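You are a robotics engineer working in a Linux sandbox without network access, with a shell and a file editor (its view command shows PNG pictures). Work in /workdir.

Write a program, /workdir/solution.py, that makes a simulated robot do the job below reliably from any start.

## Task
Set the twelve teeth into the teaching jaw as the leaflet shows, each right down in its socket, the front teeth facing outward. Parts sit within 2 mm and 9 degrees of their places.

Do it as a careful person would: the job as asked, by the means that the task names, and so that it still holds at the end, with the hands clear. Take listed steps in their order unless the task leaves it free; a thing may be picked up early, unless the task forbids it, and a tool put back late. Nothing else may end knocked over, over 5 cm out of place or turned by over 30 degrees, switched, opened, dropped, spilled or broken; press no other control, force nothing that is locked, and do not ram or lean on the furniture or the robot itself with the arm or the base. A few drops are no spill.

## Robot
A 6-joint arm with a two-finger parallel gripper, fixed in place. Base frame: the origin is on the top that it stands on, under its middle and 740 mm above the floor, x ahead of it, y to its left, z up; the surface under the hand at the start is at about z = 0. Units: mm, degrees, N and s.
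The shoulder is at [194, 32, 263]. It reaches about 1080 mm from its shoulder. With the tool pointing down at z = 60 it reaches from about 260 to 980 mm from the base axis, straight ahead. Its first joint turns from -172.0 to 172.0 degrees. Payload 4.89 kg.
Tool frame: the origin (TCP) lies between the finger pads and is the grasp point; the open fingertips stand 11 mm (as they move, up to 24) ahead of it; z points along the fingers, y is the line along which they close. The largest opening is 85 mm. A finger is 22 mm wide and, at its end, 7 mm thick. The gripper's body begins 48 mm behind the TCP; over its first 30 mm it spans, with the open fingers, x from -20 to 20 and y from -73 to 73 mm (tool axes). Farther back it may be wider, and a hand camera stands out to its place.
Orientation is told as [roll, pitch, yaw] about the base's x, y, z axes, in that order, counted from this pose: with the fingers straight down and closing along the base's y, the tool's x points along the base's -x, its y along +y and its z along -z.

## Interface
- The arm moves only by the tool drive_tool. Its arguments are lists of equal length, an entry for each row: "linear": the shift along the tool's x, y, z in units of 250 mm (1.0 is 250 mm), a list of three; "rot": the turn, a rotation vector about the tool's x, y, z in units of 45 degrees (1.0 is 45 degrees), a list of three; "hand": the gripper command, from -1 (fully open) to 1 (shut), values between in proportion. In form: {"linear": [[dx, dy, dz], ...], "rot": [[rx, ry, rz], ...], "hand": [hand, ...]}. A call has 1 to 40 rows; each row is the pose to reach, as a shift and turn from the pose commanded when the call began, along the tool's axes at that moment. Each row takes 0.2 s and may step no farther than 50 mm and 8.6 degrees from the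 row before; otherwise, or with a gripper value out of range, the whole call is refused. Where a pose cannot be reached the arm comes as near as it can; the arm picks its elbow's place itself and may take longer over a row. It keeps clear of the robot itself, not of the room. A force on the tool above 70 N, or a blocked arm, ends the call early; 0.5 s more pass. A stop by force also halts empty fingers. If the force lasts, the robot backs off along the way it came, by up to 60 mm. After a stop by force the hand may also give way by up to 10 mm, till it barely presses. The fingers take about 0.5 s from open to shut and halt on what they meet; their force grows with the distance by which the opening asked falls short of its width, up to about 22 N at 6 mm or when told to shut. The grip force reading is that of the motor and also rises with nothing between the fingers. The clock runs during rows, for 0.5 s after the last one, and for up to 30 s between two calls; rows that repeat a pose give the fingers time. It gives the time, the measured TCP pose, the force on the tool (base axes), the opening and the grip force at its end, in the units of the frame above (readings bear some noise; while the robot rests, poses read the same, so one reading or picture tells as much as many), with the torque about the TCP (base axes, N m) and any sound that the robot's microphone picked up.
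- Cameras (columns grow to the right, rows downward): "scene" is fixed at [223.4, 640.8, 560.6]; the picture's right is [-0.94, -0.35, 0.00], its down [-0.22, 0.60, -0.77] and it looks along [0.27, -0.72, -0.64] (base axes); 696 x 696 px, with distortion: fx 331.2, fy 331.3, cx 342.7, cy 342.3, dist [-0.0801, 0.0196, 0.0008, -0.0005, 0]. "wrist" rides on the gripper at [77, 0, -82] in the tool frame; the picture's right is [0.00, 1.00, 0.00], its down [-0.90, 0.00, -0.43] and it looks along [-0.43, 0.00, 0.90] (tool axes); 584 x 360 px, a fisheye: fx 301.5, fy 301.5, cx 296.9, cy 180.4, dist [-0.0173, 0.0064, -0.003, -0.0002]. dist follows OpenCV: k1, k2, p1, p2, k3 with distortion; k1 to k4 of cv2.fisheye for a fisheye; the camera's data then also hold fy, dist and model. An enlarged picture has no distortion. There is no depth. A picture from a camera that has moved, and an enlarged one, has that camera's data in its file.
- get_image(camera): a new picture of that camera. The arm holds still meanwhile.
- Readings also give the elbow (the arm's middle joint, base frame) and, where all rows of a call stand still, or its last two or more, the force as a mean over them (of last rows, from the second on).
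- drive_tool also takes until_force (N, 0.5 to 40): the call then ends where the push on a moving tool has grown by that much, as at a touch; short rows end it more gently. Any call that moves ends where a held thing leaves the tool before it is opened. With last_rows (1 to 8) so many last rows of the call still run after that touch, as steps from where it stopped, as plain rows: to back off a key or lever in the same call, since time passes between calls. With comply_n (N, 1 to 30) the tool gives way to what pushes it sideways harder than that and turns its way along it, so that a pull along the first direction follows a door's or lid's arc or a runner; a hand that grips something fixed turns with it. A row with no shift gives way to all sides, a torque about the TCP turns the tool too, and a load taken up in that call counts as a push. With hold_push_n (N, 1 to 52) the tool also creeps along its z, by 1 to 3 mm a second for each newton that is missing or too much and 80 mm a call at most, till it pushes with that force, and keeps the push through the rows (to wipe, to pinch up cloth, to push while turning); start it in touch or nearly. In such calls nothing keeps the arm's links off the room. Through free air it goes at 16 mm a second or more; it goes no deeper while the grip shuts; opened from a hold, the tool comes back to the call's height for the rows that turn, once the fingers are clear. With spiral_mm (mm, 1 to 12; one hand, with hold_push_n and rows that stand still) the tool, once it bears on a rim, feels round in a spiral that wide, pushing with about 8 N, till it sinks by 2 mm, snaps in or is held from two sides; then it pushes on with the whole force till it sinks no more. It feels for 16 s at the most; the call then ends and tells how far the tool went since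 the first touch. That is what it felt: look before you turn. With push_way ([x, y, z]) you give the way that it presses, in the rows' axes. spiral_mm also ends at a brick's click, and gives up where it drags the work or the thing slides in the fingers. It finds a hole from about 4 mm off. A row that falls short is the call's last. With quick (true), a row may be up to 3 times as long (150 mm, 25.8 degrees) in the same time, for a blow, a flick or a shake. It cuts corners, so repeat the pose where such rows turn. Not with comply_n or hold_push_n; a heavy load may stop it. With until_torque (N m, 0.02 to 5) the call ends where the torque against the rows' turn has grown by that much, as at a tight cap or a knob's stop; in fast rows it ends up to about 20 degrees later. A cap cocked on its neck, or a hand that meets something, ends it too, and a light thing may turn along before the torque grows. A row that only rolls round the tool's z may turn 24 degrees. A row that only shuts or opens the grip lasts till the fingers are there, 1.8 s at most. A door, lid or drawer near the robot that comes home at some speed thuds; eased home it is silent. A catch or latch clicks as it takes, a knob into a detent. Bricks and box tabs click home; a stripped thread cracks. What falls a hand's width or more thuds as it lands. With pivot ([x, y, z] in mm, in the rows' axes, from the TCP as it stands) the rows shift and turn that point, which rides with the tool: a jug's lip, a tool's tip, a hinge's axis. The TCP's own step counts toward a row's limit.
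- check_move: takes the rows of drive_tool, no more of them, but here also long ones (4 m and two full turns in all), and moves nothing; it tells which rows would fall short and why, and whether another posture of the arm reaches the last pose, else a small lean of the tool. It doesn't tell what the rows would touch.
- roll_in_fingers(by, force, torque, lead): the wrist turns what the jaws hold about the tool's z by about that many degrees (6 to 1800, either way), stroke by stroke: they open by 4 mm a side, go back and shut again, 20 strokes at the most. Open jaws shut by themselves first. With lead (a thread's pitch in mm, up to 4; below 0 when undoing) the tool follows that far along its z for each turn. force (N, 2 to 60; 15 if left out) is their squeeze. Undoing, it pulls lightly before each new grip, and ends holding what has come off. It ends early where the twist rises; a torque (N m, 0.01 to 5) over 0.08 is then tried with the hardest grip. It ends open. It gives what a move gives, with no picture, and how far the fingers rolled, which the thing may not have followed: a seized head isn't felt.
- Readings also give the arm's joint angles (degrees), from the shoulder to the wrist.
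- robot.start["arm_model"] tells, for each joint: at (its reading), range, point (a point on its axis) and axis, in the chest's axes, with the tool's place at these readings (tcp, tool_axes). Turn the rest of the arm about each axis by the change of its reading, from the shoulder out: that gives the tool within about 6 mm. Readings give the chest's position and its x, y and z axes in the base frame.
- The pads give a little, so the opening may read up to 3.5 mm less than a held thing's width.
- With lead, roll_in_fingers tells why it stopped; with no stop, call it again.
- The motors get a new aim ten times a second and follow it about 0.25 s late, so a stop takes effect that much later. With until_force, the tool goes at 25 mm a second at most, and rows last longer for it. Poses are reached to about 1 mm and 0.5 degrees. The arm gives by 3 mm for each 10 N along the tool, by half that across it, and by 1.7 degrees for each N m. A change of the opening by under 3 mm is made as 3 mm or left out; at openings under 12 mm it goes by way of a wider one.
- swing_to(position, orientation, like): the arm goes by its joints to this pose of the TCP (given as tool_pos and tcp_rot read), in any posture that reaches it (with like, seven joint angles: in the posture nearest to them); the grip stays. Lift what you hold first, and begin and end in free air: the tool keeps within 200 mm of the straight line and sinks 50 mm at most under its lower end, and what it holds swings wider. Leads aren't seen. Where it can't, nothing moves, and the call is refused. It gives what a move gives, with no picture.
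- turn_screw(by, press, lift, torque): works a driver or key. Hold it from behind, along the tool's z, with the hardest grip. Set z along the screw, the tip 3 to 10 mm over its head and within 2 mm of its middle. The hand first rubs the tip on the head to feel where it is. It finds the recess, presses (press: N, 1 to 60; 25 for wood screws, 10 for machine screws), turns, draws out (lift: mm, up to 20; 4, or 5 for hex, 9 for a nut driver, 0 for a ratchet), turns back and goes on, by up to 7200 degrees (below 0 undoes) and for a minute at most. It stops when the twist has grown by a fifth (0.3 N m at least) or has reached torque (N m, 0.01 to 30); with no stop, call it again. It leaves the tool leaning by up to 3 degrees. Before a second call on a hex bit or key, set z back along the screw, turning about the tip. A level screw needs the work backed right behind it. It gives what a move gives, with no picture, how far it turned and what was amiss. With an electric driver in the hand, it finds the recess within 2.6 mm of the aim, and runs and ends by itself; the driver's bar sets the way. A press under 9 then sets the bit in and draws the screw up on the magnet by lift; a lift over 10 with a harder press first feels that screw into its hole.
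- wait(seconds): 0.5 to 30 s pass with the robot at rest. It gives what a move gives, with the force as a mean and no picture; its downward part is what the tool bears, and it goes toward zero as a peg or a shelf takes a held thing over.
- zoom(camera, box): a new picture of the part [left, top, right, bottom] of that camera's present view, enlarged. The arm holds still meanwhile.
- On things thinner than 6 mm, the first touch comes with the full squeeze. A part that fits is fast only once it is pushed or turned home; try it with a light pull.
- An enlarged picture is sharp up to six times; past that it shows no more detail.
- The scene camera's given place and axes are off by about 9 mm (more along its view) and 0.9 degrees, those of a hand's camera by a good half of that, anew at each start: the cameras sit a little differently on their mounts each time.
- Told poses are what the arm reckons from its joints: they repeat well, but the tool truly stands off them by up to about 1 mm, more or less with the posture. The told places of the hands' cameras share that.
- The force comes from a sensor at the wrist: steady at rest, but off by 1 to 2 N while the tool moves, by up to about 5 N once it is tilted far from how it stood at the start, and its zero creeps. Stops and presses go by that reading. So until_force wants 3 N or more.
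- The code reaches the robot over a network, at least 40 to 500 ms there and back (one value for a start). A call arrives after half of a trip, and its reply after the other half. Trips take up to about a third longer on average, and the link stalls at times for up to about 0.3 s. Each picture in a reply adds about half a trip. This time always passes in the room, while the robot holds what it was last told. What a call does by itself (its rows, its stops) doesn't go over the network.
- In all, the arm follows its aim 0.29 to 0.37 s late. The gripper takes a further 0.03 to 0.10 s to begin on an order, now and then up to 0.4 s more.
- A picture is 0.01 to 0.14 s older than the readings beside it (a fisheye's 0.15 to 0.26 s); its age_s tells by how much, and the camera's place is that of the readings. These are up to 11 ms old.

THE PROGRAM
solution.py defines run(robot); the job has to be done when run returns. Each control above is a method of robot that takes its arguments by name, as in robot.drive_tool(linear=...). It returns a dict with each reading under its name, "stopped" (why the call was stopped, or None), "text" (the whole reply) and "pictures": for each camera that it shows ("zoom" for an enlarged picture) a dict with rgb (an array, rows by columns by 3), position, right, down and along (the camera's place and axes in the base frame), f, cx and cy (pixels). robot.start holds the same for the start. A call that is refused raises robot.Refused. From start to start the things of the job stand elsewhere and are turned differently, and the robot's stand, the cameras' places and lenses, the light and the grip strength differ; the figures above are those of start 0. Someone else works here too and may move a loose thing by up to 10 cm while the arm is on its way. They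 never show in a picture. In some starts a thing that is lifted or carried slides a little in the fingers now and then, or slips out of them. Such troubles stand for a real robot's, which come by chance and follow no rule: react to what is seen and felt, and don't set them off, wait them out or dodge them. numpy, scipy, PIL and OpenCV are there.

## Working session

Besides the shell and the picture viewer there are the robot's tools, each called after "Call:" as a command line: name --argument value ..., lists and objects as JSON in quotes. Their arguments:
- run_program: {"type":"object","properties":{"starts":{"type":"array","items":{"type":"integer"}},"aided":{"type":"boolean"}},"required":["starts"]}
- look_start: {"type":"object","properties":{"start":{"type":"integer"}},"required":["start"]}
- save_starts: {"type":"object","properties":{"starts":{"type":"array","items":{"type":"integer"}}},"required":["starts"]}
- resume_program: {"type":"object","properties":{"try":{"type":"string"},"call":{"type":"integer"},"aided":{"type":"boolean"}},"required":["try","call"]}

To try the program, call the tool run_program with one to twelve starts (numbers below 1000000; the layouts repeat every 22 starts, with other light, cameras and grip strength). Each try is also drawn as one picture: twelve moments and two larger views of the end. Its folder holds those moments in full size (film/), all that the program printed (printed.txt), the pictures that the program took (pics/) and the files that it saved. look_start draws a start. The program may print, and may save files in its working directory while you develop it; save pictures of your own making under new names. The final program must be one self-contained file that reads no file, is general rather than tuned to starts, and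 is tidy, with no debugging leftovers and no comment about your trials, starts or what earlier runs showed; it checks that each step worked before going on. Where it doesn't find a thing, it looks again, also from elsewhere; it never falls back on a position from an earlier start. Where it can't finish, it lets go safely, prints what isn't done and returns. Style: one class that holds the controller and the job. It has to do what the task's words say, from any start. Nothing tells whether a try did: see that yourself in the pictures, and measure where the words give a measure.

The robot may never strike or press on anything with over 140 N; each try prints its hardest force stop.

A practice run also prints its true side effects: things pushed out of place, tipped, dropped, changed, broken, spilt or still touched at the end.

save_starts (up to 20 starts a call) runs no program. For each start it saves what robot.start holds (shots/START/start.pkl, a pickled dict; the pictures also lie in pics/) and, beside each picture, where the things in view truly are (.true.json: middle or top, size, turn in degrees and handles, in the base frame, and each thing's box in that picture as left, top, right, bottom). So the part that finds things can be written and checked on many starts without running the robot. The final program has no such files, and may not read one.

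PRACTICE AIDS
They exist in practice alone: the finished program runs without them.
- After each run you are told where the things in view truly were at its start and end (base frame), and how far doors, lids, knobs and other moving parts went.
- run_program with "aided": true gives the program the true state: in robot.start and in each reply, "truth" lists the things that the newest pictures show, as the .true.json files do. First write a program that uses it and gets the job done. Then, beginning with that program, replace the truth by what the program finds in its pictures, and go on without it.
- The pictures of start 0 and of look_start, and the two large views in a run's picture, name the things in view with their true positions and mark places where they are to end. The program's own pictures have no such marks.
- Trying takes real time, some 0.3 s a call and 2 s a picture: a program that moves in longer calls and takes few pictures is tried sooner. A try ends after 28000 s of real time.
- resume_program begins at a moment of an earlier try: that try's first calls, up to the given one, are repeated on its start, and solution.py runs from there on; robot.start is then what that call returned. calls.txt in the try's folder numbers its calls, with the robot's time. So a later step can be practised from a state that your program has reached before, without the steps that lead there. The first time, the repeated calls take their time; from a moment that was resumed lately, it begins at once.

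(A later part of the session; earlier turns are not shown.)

Call:
run_program --starts '[533,534,535,536,537,538,539,540,541,542,543]' --aided false

```text
start 533: the program ran to its end; ended at 1236 s after 452 calls; force stops 0; side effects: none; picture: runs/053_start533/film.png
truly, at the start (base frame, mm): teaching jaw middle [348.0, -449.0, 43.0], turned -80.0 degrees; model incisor middle [180.0, -315.0, 6.0], turned 157.0 degrees; model incisor middle [308.0, -57.0, 9.0], turned -51.0 degrees; model incisor middle [419.0, -300.0, 36.0], turned 78.0 degrees; model incisor middle [392.0, -93.0, 24.0], turned -108.0 degrees; model canine middle [491.0, -721.0, 39.0], turned 20.0 degrees; model canine middle [242.0, -565.0, 27.0], turned -58.0 degrees; model premolar middle [487.0, -790.0, 22.0], turned 23.0 degrees; model premolar middle [340.0, -120.0, 34.0], turned -140.0 degrees; model premolar middle [521.0, -654.0, 22.0], turned -45.0 degrees; model premolar middle [485.0, -478.0, 22.0], turned -48.0 degrees; model molar middle [449.0, -222.0, 22.0], turned -10.0 degrees; model molar middle [466.0, -625.0, 34.0], turned -53.0 degrees
truly, at the end (base frame, mm): teaching jaw middle [348.0, -449.0, 43.0], turned -80.0 degrees; model incisor middle [299.0, -484.0, 54.0], turned -37.0 degrees; model incisor middle [290.0, -432.0, 54.0], turned -123.0 degrees; model incisor middle [287.0, -469.0, 54.0], turned -65.0 degrees; model incisor middle [283.0, -450.0, 54.0], turned -92.0 degrees; model canine middle [318.0, -494.0, 57.0], turned -22.0 degrees; model canine middle [305.0, -416.0, 57.0], turned -138.0 degrees; model premolar middle [340.0, -501.0, 52.0], turned 166.0 degrees; model premolar middle [323.0, -402.0, 52.0], turned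 -147.0 degrees; model premolar middle [343.0, -390.0, 52.0], turned 29.0 degrees; model premolar middle [362.0, -505.0, 52.0], turned 170.0 degrees; model molar middle [392.0, -510.0, 52.0], turned 174.0 degrees; model molar middle [369.0, -377.0, 52.0], turned 26.0 degrees; leaflet middle [632.0, -363.0, 133.0], turned -80.0 degrees; tooth board middle [351.0, -448.0, 14.0], turned -80.0 degrees

start 534: the program ran to its end; ended at 1614 s after 594 calls; force stops 0; side effects: none; picture: runs/053_start534/film.png
truly, at the start (base frame, mm): teaching jaw middle [146.0, -569.0, 43.0], turned 2.0 degrees; model incisor middle [140.0, -361.0, 36.0], turned -156.0 degrees; model incisor middle [365.0, -543.0, 24.0], turned 7.0 degrees; model incisor middle [412.0, -255.0, 6.0], turned 121.0 degrees; model incisor middle [120.0, -323.0, 36.0], turned 162.0 degrees; model canine middle [378.0, -833.0, 39.0], turned -41.0 degrees; model canine middle [358.0, -495.0, 18.0], turned -178.0 degrees; model premolar middle [388.0, -354.0, 22.0], turned -13.0 degrees; model premolar middle [244.0, -222.0, 8.0], turned 28.0 degrees; model premolar middle [159.0, -712.0, 34.0], turned 71.0 degrees; model premolar middle [347.0, -745.0, 34.0], turned 71.0 degrees; model molar middle [374.0, -228.0, 14.0], turned -178.0 degrees; model molar middle [462.0, -653.0, 14.0], turned 66.0 degrees; tooth board middle [247.0, -568.0, 14.0], turned -85.0 degrees
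truly, at the end (base frame, mm): teaching jaw middle [146.0, -569.0, 43.0], turned 2.0 degrees; model incisor middle [121.0, -625.0, 54.0], turned -42.0 degrees; model incisor middle [158.0, -633.0, 54.0], turned 16.0 degrees; model incisor middle [174.0, -623.0, 54.0], turned 46.0 degrees; model incisor middle [138.0, -634.0, 54.0], turned -12.0 degrees; model canine middle [187.0, -606.0, 57.0], turned 61.0 degrees; model canine middle [108.0, -609.0, 57.0], turned -57.0 degrees; model premolar middle [204.0, -564.0, 52.0], turned -108.0 degrees; model premolar middle [96.0, -589.0, 52.0], turned 115.0 degrees; model premolar middle [197.0, -585.0, 52.0], turned -112.0 degrees; model premolar middle [87.0, -567.0, 52.0], turned -69.0 degrees; model molar middle [77.0, -539.0, 52.0], turned -72.0 degrees; model molar middle [212.0, -535.0, 52.0], turned 76.0 degrees; tooth board middle [247.0, -568.0, 14.0], turned -85.0 degrees; leaflet middle [536.0, -412.0, 133.0], turned -83.0 degrees

start 535: the program ran to its end; ended at 1348 s after 462 calls; force stops 0; side effects: none; picture: runs/053_start535/film.png
truly, at the start (base frame, mm): teaching jaw middle [522.0, -238.0, 43.0], turned -18.0 degrees; model incisor middle [599.0, -389.0, 36.0], turned 177.0 degrees; model incisor middle [690.0, -162.0, 24.0], turned -128.0 degrees; model incisor middle [829.0, -242.0, 36.0], turned -152.0 degrees; model incisor middle [708.0, -243.0, 36.0], turned -86.0 degrees; model canine middle [156.0, -351.0, 27.0], turned 124.0 degrees; model canine middle [216.0, -390.0, 39.0], turned 124.0 degrees; model premolar middle [421.0, -420.0, 34.0], turned 42.0 degrees; model premolar middle [626.0, -468.0, 10.0], turned 93.0 degrees; model premolar middle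 [313.0, -189.0, 22.0], turned -42.0 degrees; model premolar middle [470.0, -393.0, 34.0], turned 29.0 degrees; model molar middle [876.0, -342.0, 13.0], turned 92.0 degrees; model molar middle [359.0, -423.0, 34.0], turned -168.0 degrees; tooth board middle [519.0, -324.0, 14.0], turned 177.0 degrees; leaflet middle [503.0, -578.0, 133.0], turned 178.0 degrees
truly, at the end (base frame, mm): teaching jaw middle [522.0, -238.0, 43.0], turned -18.0 degrees; model incisor middle [511.0, -302.0, 54.0], turned -6.0 degrees; model incisor middle [530.0, -298.0, 54.0], turned 23.0 degrees; model incisor middle [492.0, -296.0, 54.0], turned -31.0 degrees; model incisor middle [480.0, -282.0, 54.0], turned -62.0 degrees; model canine middle [472.0, -262.0, 57.0], turned -77.0 degrees; model canine middle [547.0, -287.0, 57.0], turned 40.0 degrees; model premolar middle [564.0, -270.0, 52.0], turned -132.0 degrees; model premolar middle [468.0, -239.0, 52.0], turned 94.0 degrees; model premolar middle [468.0, -215.0, 52.0], turned 91.0 degrees; model premolar middle [579.0, -253.0, 52.0], turned -128.0 degrees; model molar middle [468.0, -186.0, 52.0], turned 87.0 degrees; model molar middle [596.0, -228.0, 52.0], turned 56.0 degrees; tooth board middle [519.0, -324.0, 14.0], turned 177.0 degrees

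start 536: the program ran to its end; ended at 1453 s after 533 calls; force stops 0; side effects: none; picture: runs/053_start536/film.png
truly, at the start (base frame, mm): teaching jaw middle [494.0, 94.0, 43.0], turned -19.0 degrees; model incisor middle [200.0, 106.0, 36.0], turned 97.0 degrees; model incisor middle [603.0, 264.0, 24.0], turned 56.0 degrees; model incisor middle [237.0, 310.0, 36.0], turned 36.0 degrees; model incisor middle [330.0, 52.0, 24.0], turned -98.0 degrees; model canine middle [750.0, 220.0, 27.0], turned -123.0 degrees; model canine middle [886.0, 160.0, 27.0], turned 22.0 degrees; model premolar middle [658.0, 257.0, 8.0], turned -24.0 degrees; model premolar middle [318.0, 288.0, 34.0], turned -4.0 degrees; model premolar middle [705.0, 25.0, 34.0], turned -81.0 degrees; model premolar middle [768.0, -35.0, 22.0], turned -16.0 degrees; model molar middle [256.0, 103.0, 34.0], turned -99.0 degrees; model molar middle [859.0, 116.0, 22.0], turned 28.0 degrees; tooth board middle [509.0, 147.0, 14.0], turned -11.0 degrees
truly, at the end (base frame, mm): teaching jaw middle [494.0, 94.0, 43.0], turned -19.0 degrees; model incisor middle [501.0, 33.0, 54.0], turned 24.0 degrees; model incisor middle [463.0, 37.0, 54.0], turned -32.0 degrees; model incisor middle [481.0, 31.0, 54.0], turned -6.0 degrees; model incisor middle [450.0, 52.0, 54.0], turned -62.0 degrees; model canine middle [444.0, 72.0, 57.0], turned -77.0 degrees; model canine middle [519.0, 45.0, 57.0], turned 39.0 degrees; model premolar middle [441.0, 95.0, 52.0], turned 94.0 degrees; model premolar middle [440.0, 117.0, 52.0], turned -90.0 degrees; model premolar middle [551.0, 79.0, 52.0], turned 52.0 degrees; model premolar middle [535.0, 61.0, 52.0], turned -133.0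 degrees; model molar middle [568.0, 103.0, 52.0], turned -126.0 degrees; model molar middle [441.0, 147.0, 52.0], turned -93.0 degrees; tooth board middle [509.0, 147.0, 14.0], turned -11.0 degrees; leaflet middle [500.0, 427.0, 133.0], turned -15.0 degrees
Trouble: the arm stopped on its way: stopped in row 5: the held thing left the tool; the commanded pose is now the measured one.
Trouble: the arm stopped on its way: stopped in row 11: the held thing left the tool; the commanded pose is now the measured one.

start 537: the program ran to its end; ended at 1195 s after 432 calls; force stops 0; side effects: none; picture: runs/053_start537/film.png
truly, at the start (base frame, mm): teaching jaw middle [501.0, -205.0, 43.0], turned -43.0 degrees; model incisor middle [459.0, -38.0, 36.0], turned -112.0 degrees; model incisor middle [552.0, -24.0, 24.0], turned 145.0 degrees; model incisor middle [331.0, 126.0, 24.0], turned -130.0 degrees; model incisor middle [352.0, -228.0, 24.0], turned 53.0 degrees; model canine middle [539.0, -377.0, 39.0], turned -139.0 degrees; model canine middle [873.0, -298.0, 11.0], turned -134.0 degrees; model premolar middle [672.0, -249.0, 35.0], turned -102.0 degrees; model premolar middle [375.0, 21.0, 35.0], turned 97.0 degrees; model premolar middle [667.0, -468.0, 35.0], turned 154.0 degrees; model premolar middle [808.0, -423.0, 23.0], turned -72.0 degrees; model molar middle [270.0, -96.0, 34.0], turned -116.0 degrees; model molar middle [734.0, -370.0, 34.0], turned -43.0 degrees; tooth board middle [503.0, -203.0, 14.0], turned -43.0 degrees
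truly, at the end (base frame, mm): teaching jaw middle [501.0, -205.0, 43.0], turned -43.0 degrees; model incisor middle [444.0, -227.0, 54.0], turned -86.0 degrees; model incisor middle [464.0, -258.0, 54.0], turned -30.0 degrees; model incisor middle [450.0, -245.0, 54.0], turned -56.0 degrees; model incisor middle [483.0, -263.0, 54.0], turned 0.0 degrees; model canine middle [504.0, -260.0, 57.0], turned 16.0 degrees; model canine middle [446.0, -206.0, 57.0], turned -102.0 degrees; model premolar middle [452.0, -183.0, 53.0], turned 71.0 degrees; model premolar middle [462.0, -161.0, 53.0], turned -114.0 degrees; model premolar middle [547.0, -242.0, 53.0], turned 28.0 degrees; model premolar middle [526.0, -252.0, 53.0], turned -156.0 degrees; model molar middle [474.0, -135.0, 52.0], turned 63.0 degrees; model molar middle [573.0, -228.0, 52.0], turned -149.0 degrees; tooth board middle [503.0, -203.0, 14.0], turned -43.0 degrees; leaflet middle [646.0, 78.0, 133.0], turned -48.0 degrees

start 538: the program ran to its end; ended at 1203 s after 452 calls; force stops 0; side effects: none; picture: runs/053_start538/film.png
truly, at the start (base frame, mm): teaching jaw middle [555.0, -110.0, 43.0], turned 9.0 degrees; model incisor middle [365.0, -261.0, 24.0], turned 167.0 degrees; model incisor middle [606.0, 62.0, 24.0], turned 143.0 degrees; model incisor middle [316.0, -233.0, 36.0], turned 162.0 degrees; model incisor middle [315.0, -19.0, 24.0], turned 173.0 degrees; model canine middle [651.0, 43.0, 9.0], turned 6.0 degrees; model canine middle [782.0, -108.0, 39.0], turned 9.0 degrees; model premolar middle [823.0, -206.0, 8.0], turned 75.0 degrees; model premolar middle [249.0, -233.0, 34.0], turned -30.0 degrees; model premolar middle [660.0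, 81.0, 23.0], turned 110.0 degrees; model premolar middle [822.0, 30.0, 34.0], turned 122.0 degrees; model molar middle [365.0, 22.0, 13.0], turned 37.0 degrees; model molar middle [910.0, 71.0, 22.0], turned 122.0 degrees; tooth board middle [554.0, -107.0, 14.0], turned 9.0 degrees; leaflet middle [632.0, 229.0, 133.0], turned 13.0 degrees
truly, at the end (base frame, mm): teaching jaw middle [555.0, -110.0, 43.0], turned 9.0 degrees; model incisor middle [589.0, -160.0, 54.0], turned 52.0 degrees; model incisor middle [537.0, -168.0, 54.0], turned -35.0 degrees; model incisor middle [555.0, -175.0, 54.0], turned -5.0 degrees; model incisor middle [574.0, -172.0, 54.0], turned 23.0 degrees; model canine middle [522.0, -153.0, 57.0], turned -50.0 degrees; model canine middle [600.0, -141.0, 57.0], turned 68.0 degrees; model premolar middle [496.0, -114.0, 52.0], turned -63.0 degrees; model premolar middle [607.0, -120.0, 52.0], turned -105.0 degrees; model premolar middle [508.0, -134.0, 52.0], turned -57.0 degrees; model premolar middle [613.0, -97.0, 52.0], turned 79.0 degrees; model molar middle [483.0, -88.0, 52.0], turned 115.0 degrees; model molar middle [617.0, -68.0, 52.0], turned 82.0 degrees; tooth board middle [554.0, -107.0, 14.0], turned 9.0 degrees; leaflet middle [632.0, 229.0, 133.0], turned 13.0 degrees

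start 539: the program ran to its end; ended at 1355 s after 510 calls; force stops 0; side effects: none; picture: runs/053_start539/film.png
truly, at the start (base frame, mm): teaching jaw middle [584.0, -9.0, 43.0], turned -72.0 degrees; model incisor middle [665.0, 236.0, 24.0], turned -15.0 degrees; model incisor middle [827.0, 32.0, 24.0], turned 64.0 degrees; model incisor middle [906.0, 201.0, 24.0], turned 122.0 degrees; model incisor middle [887.0, 80.0, 24.0], turned 129.0 degrees; model canine middle [359.0, 8.0, 39.0], turned -69.0 degrees; model canine middle [570.0, 227.0, 9.0], turned 11.0 degrees; model premolar middle [459.0, 111.0, 22.0], turned 38.0 degrees; model premolar middle [786.0, 260.0, 34.0], turned -116.0 degrees; model premolar middle [367.0, -230.0, 22.0], turned 156.0 degrees; model premolar middle [333.0, -28.0, 34.0], turned 13.0 degrees; model molar middle [772.0, 308.0, 22.0], turned -68.0 degrees; model molar middle [308.0, -204.0, 13.0], turned 94.0 degrees; tooth board middle [603.0, 46.0, 14.0], turned -149.0 degrees
truly, at the end (base frame, mm): teaching jaw middle [584.0, -9.0, 43.0], turned -72.0 degrees; model incisor middle [541.0, -51.0, 54.0], turned -29.0 degrees; model incisor middle [524.0, 0.0, 54.0], turned -115.0 degrees; model incisor middle [520.0, -19.0, 54.0], turned -85.0 degrees; model incisor middle [526.0, -38.0, 54.0], turned -57.0 degrees; model canine middle [561.0, -58.0, 57.0], turned -14.0 degrees; model canine middle [536.0, 17.0, 57.0], turned -131.0 degrees; model premolar middle [583.0, -62.0, 52.0], turned 174.0 degrees; model premolar middle [552.0, 33.0, 52.0], turned 42.0 degrees; model premolar middle [607.0, -63.0, 52.0], turned -1.0 degrees; model premolar middle [570.0, 49.0, 52.0],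 turned 37.0 degrees; model molar middle [636.0, -63.0, 52.0], turned 2.0 degrees; model molar middle [594.0, 66.0, 52.0], turned 34.0 degrees; tooth board middle [603.0, 46.0, 14.0], turned -149.0 degrees; leaflet middle [753.0, -200.0, 133.0], turned -147.0 degrees
Trouble: the arm stopped on its way: stopped in row 11: the held thing left the tool; the commanded pose is now the measured one.
Trouble: the arm stopped on its way: stopped in row 8: the held thing left the tool; the commanded pose is now the measured one.

start 540: the program ran to its end; ended at 1878 s after 631 calls; force stops 0; side effects: none; picture: runs/053_start540/film.png
truly, at the start (base frame, mm): teaching jaw middle [275.0, 541.0, 43.0], turned 85.0 degrees; model incisor middle [335.0, 221.0, 36.0], turned -174.0 degrees; model incisor middle [127.0, 284.0, 24.0], turned 86.0 degrees; model incisor middle [351.0, 256.0, 36.0], turned -18.0 degrees; model incisor middle [167.0, 399.0, 36.0], turned 60.0 degrees; model canine middle [163.0, 739.0, 13.0], turned 63.0 degrees; model canine middle [104.0, 591.0, 27.0], turned -171.0 degrees; model premolar middle [176.0, 843.0, 23.0], turned -11.0 degrees; model premolar middle [94.0, 231.0, 10.0], turned -89.0 degrees; model premolar middle [378.0, 838.0, 35.0], turned -106.0 degrees; model premolar middle [108.0, 681.0, 23.0], turned -3.0 degrees; model molar middle [377.0, 295.0, 22.0], turned -177.0 degrees; model molar middle [369.0, 779.0, 34.0], turned 169.0 degrees; leaflet middle [-39.0, 526.0, 133.0], turned 87.0 degrees; tooth board middle [272.0, 542.0, 14.0], turned 85.0 degrees
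truly, at the end (base frame, mm): teaching jaw middle [275.0, 541.0, 43.0], turned 85.0 degrees; model incisor middle [332.0, 563.0, 54.0], turned 128.0 degrees; model incisor middle [337.0, 526.0, 54.0], turned 70.0 degrees; model incisor middle [327.0, 510.0, 54.0], turned 42.0 degrees; model incisor middle [340.0, 545.0, 54.0], turned 98.0 degrees; model canine middle [309.0, 498.0, 57.0], turned 27.0 degrees; model canine middle [316.0, 577.0, 57.0], turned 143.0 degrees; model premolar middle [276.0, 600.0, 53.0], turned -24.0 degrees; model premolar middle [288.0, 489.0, 53.0], turned -161.0 degrees; model premolar middle [265.0, 483.0, 53.0], turned 14.0 degrees; model premolar middle [297.0, 590.0, 53.0], turned -29.0 degrees; model molar middle [249.0, 611.0, 52.0], turned -21.0 degrees; model molar middle [236.0, 477.0, 52.0], turned -169.0 degrees; tooth board middle [272.0, 542.0, 14.0], turned 85.0 degrees; leaflet middle [-39.0, 526.0, 133.0], turned 87.0 degrees
Trouble: the arm stopped on its way: stopped in row 12: the held thing left the tool; the commanded pose is now the measured one.
Trouble: the arm stopped on its way: stopped in row 15: the held thing left the tool; the commanded pose is now the measured one.

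start 541: the program ran to its end; ended at 1403 s after 532 calls; force stops 0; side effects: none; picture: runs/053_start541/film.png
truly, at the start (base frame, mm): teaching jaw middle [524.0, -269.0, 43.0], turned 177.0 degrees; model incisor middle [725.0, -416.0, 9.0], turned -39.0 degrees; model incisor middle [694.0, -366.0, 36.0], turned -21.0 degrees; model incisor middle [887.0, -242.0, 24.0], turned -67.0 degrees; model incisor middle [670.0, -149.0, 24.0], turned -72.0 degrees; model canine middle [167.0, -342.0, 27.0], turned -141.0 degrees; model canine middle [242.0, -361.0, 39.0], turned 89.0 degrees; model premolar middle [550.0, -394.0, 22.0], turned -104.0 degrees; model premolar middle [812.0, -197.0, 34.0], turned 142.0 degrees; model premolar middle [180.0, -241.0, 14.0], turned -175.0 degrees; model premolar middle [142.0, -296.0, 22.0], turned 101.0 degrees; model molar middle [883.0, -306.0, 22.0], turned 83.0 degrees; model molar middle [339.0, -388.0, 22.0], turned -163.0 degrees
truly, at the end (base frame, mm): teaching jaw middle [524.0, -269.0, 43.0], turned 177.0 degrees; model incisor middle [554.0, -216.0, 54.0], turned 133.0 degrees; model incisor middle [518.0, -205.0, 54.0], turned -170.0 degrees; model incisor middle [537.0, -206.0, 54.0], turned 163.0 degrees; model incisor middle [501.0, -213.0, 54.0], turned -139.0 degrees; model canine middle [566.0, -233.0, 57.0], turned 118.0 degrees; model canine middle [487.0, -229.0, 57.0], turned -125.0 degrees; model premolar middle [465.0, -270.0, 52.0], turned -113.0 degrees; model premolar middle [575.0, -255.0, 52.0], turned 110.0 degrees; model premolar middle [475.0, -249.0, 52.0], turned 63.0 degrees; model premolar middle [583.0, -277.0, 52.0], turned 107.0 degrees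; model molar middle [454.0, -298.0, 52.0], turned -109.0 degrees; model molar middle [590.0, -306.0, 52.0], turned 103.0 degrees; tooth board middle [524.0, -272.0, 14.0], turned 177.0 degrees; leaflet middle [519.0, -540.0, 133.0], turned 174.0 degrees
Trouble: the arm stopped on its way: stopped in row 11: the held thing left the tool; the commanded pose is now the measured one.

start 542: the program ran to its end; ended at 1132 s after 438 calls; force stops 0; side effects: none; picture: runs/053_start542/film.png
truly, at the start (base frame, mm): teaching jaw middle [470.0, -355.0, 43.0], turned -166.0 degrees; model incisor middle [844.0, -293.0, 24.0], turned -84.0 degrees; model incisor middle [810.0, -431.0, 24.0], turned 56.0 degrees; model incisor middle [778.0, -241.0, 24.0], turned -115.0 degrees; model incisor middle [696.0, -255.0, 36.0], turned 111.0 degrees; model canine middle [250.0, -151.0, 27.0], turned -23.0 degrees; model canine middle [115.0, -357.0, 27.0], turned -5.0 degrees; model premolar middle [302.0, -328.0, 34.0], turned 171.0 degrees; model premolar middle [596.0, -205.0, 22.0], turned -56.0 degrees; model premolar middle [402.0, -186.0, 22.0], turned -103.0 degrees; model premolar middle [177.0, -377.0, 34.0], turned 71.0 degrees; model molar middle [741.0, -557.0, 22.0], turned -172.0 degrees; model molar middle [119.0, -281.0, 22.0], turned 121.0 degrees; leaflet middle [397.0, -607.0, 133.0], turned 172.0 degrees
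truly, at the end (base frame, mm): teaching jaw middle [470.0, -355.0, 43.0], turned -166.0 degrees; model incisor middle [464.0, -290.0, 54.0], turned -177.0 degrees; model incisor middle [431.0, -308.0, 54.0], turned -122.0 degrees; model incisor middle [445.0, -295.0, 54.0], turned -152.0 degrees; model incisor middle [482.0, -295.0, 54.0], turned 152.0 degrees; model canine middle [499.0, -308.0, 57.0], turned 136.0 degrees; model canine middle [423.0, -328.0, 57.0], turned -106.0 degrees; model premolar middle [514.0, -325.0, 52.0], turned 128.0 degrees; model premolar middle [417.0, -350.0, 52.0], turned 81.0 degrees; model premolar middle [528.0, -344.0, 52.0], turned -56.0 degrees; model premolar middle [414.0, -374.0, 52.0], turned -95.0 degrees; model molar middle [544.0, -369.0, 52.0], turned -60.0 degrees; model molar middle [413.0, -403.0, 52.0], turned 89.0 degrees; tooth board middle [473.0, -319.0, 14.0], turned 171.0 degrees; leaflet middle [397.0, -607.0, 133.0], turned 172.0 degrees

start 543: the program ran to its end; ended at 1286 s after 437 calls; force stops 0; side effects: none; picture: runs/053_start543/film.png
truly, at the start (base frame, mm): teaching jaw middle [474.0, -257.0, 43.0], turned -20.0 degrees; model incisor middle [730.0, -273.0, 36.0], turned -110.0 degrees; model incisor middle [599.0, -432.0, 36.0], turned -64.0 degrees; model incisor middle [838.0, -281.0, 24.0], turned 174.0 degrees; model incisor middle [849.0, -350.0, 24.0], turned 152.0 degrees; model canine middle [267.0, -156.0, 27.0], turned -105.0 degrees; model canine middle [176.0, -359.0, 39.0], turned 168.0 degrees; model premolar middle [283.0, -204.0, 34.0], turned 52.0 degrees; model premolar middle [643.0, -216.0, 22.0], turned 111.0 degrees; model premolar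 middle [323.0, -408.0, 34.0], turned 158.0 degrees; model premolar middle [157.0, -400.0, 22.0], turned 92.0 degrees; model molar middle [710.0, -457.0, 34.0], turned 86.0 degrees; model molar middle [98.0, -293.0, 22.0], turned -104.0 degrees; tooth board middle [472.0, -322.0, 14.0], turned 171.0 degrees; leaflet middle [497.0, -590.0, 133.0], turned 169.0 degrees
truly, at the end (base frame, mm): teaching jaw middle [474.0, -257.0, 43.0], turned -20.0 degrees; model incisor middle [443.0, -314.0, 54.0], turned -34.0 degrees; model incisor middle [430.0, -299.0, 54.0], turned -63.0 degrees; model incisor middle [461.0, -321.0, 54.0], turned -5.0 degrees; model incisor middle [481.0, -317.0, 54.0], turned 23.0 degrees; model canine middle [424.0, -279.0, 57.0], turned -78.0 degrees; model canine middle [499.0, -306.0, 57.0], turned 38.0 degrees; model premolar middle [421.0, -233.0, 52.0], turned -91.0 degrees; model premolar middle [421.0, -256.0, 52.0], turned -86.0 degrees; model premolar middle [515.0, -291.0, 52.0], turned -133.0 degrees; model premolar middle [531.0, -273.0, 52.0], turned 51.0 degrees; model molar middle [549.0, -249.0, 52.0], turned 54.0 degrees; model molar middle [422.0, -203.0, 52.0], turned 86.0 degrees; tooth board middle [472.0, -322.0, 14.0], turned 171.0 degrees
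Trouble: the arm stopped on its way: stopped in row 7: the held thing left the tool; the commanded pose is now the measured one.
```

```bash
cd /workdir; python3 dev/judge.py 053 <<'E'
533 348 -449 -80 299 -484 54 -37 290 -432 54 -123 287 -469 54 -65 283 -450 54 -92 318 -494 57 -22 305 -416 57 -138 340 -501 52 166 323 -402 52 -147 343 -390 52 29 362 -505 52 170 392 -510 52 174 369 -377 52 26
534 146 -569 2 121 -625 54 -42 158 -633 54 16 174 -623 54 46 138 -634 54 -12 187 -606 57 61 108 -609 57 -57 204 -564 52 -108 96 -589 52 115 197 -585 52 -112 87 -567 52 -69 77 -539 52 -72 212 -535 52 76
535 522 -238 -18 511 -302 54 -6 530 -298 54 23 492 -296 54 -31 480 -282 54 -62 472 -262 57 -77 547 -287 57 40 564 -270 52 -132 468 -239 52 94 468 -215 52 91 579 -253 52 -128 468 -186 52 87 596 -228 52 56
536 494 94 -19 501 33 54 24 463 37 54 -32 481 31 54 -6 450 52 54 -62 444 72 57 -77 519 45 57 39 441 95 52 94 440 117 52 -90 551 79 52 52 535 61 52 -133 568 103 52 -126 441 147 52 -93
537 501 -205 -43 444 -227 54 -86 464 -258 54 -30 450 -245 54 -56 483 -263 54 0 504 -260 57 16 446 -206 57 -102 452 -183 53 71 462 -161 53 -114 547 -242 53 28 526 -252 53 -156 474 -135 52 63 573 -228 52 -149
538 555 -110 9 589 -160 54 52 537 -168 54 -35 555 -175 54 -5 574 -172 54 23 522 -153 57 -50 600 -141 57 68 496 -114 52 -63 607 -120 52 -105 508 -134 52 -57 613 -97 52 79 483 -88 52 115 617 -68 52 82
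539 584 -9 -72 541 -51 54 -29 524 0 54 -115 520 -19 54 -85 526 -38 54 -57 561 -58 57 -14 536 17 57 -131 583 -62 52 174 552 33 52 42 607 -63 52 -1 570 49 52 37 636 -63 52 2 594 66 52 34
540 275 541 85 332 563 54 128 337 526 54 70 327 510 54 42 340 545 54 98 309 498 57 27 316 577 57 143 276 600 53 -24 288 489 53 -161 265 483 53 14 297 590 53 -29 249 611 52 -21 236 477 52 -169
541 524 -269 177 554 -216 54 133 518 -205 54 -170 537 -206 54 163 501 -213 54 -139 566 -233 57 118 487 -229 57 -125 465 -270 52 -113 575 -255 52 110 475 -249 52 63 583 -277 52 107 454 -298 52 -109 590 -306 52 103
542 470 -355 -166 464 -290 54 -177 431 -308 54 -122 445 -295 54 -152 482 -295 54 152 499 -308 57 136 423 -328 57 -106 514 -325 52 128 417 -350 52 81 528 -344 52 -56 414 -374 52 -95 544 -369 52 -60 413 -403 52 89
543 474 -257 -20 443 -314 54 -34 430 -299 54 -63 461 -321 54 -5 481 -317 54 23 424 -279 57 -78 499 -306 57 38 421 -233 52 -91 421 -256 52 -86 515 -291 52 -133 531 -273 52 51 549 -249 52 54 422 -203 52 86
E
cmp solution.py keep/final_v3.py && echo same
```

```text
533 worst 1.2 mm 2 deg mmppppcciiii
534 worst 1.6 mm 1 deg mmppppcciiii
535 worst 1.3 mm 2 deg mmppppcciiii
536 worst 1.5 mm 1 deg mmppppcciiii
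537 worst 1.2 mm 1 deg mmppppcciiii
538 worst 1.1 mm 1 deg mmppppcciiii
539 worst 1.0 mm 2 deg mmppppcciiii
540 worst 1.0 mm 2 deg mmppppcciiii
541 worst 1.1 mm 1 deg mmppppcciiii
542 worst 1.4 mm 2 deg mmppppcciiii
543 worst 0.8 mm 2 deg mmppppcciiii
same
```

View /workdir/runs/053_start540/film.png

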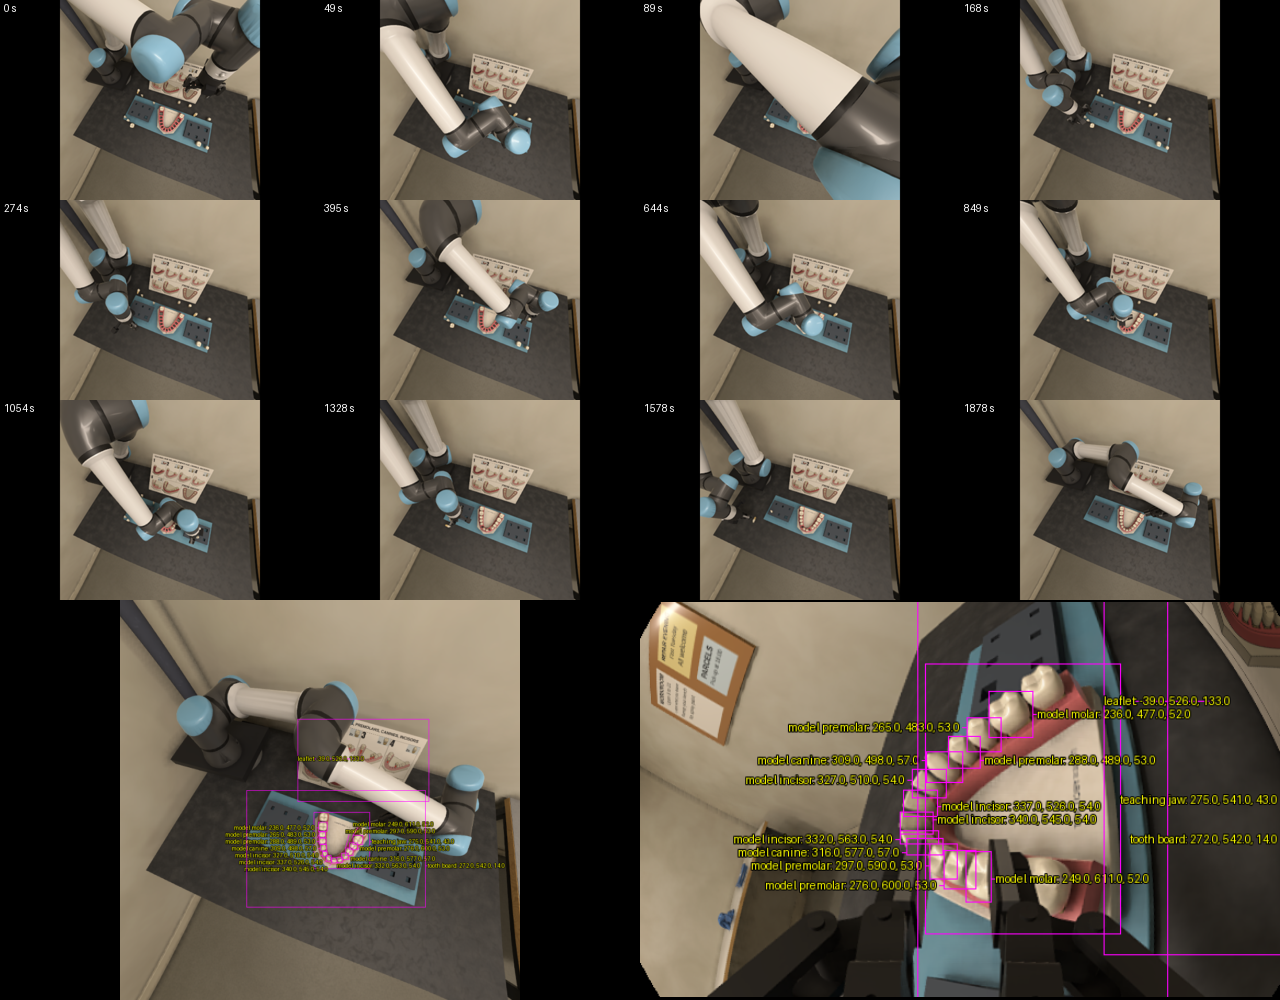

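```bash
cd /workdir && cmp solution.py keep/final_v3.py && echo same && wc -l solution.py && python -c "import ast;ast.parse(open('solution.py').read());print('parses')" && grep -nE "open\(|truth|pickle|imwrite|\.save\(|np\.load" solution.py; ls; ls runs | tail -15; cat judge.py | head -80
```

```text
same
1878 solution.py
parses
__pycache__
dev
hold.png
keep
m1.png
m2.png
m3.png
m4.png
m5.png
mk.sh
ov.py
pics
runs
shots
solution.py
src
start0
052_start528
052_start529
052_start531
052_start532
053_start533
053_start534
053_start535
053_start536
053_start537
053_start538
053_start539
053_start540
053_start541
053_start542
053_start543cat: judge.py: No such file or directory
```

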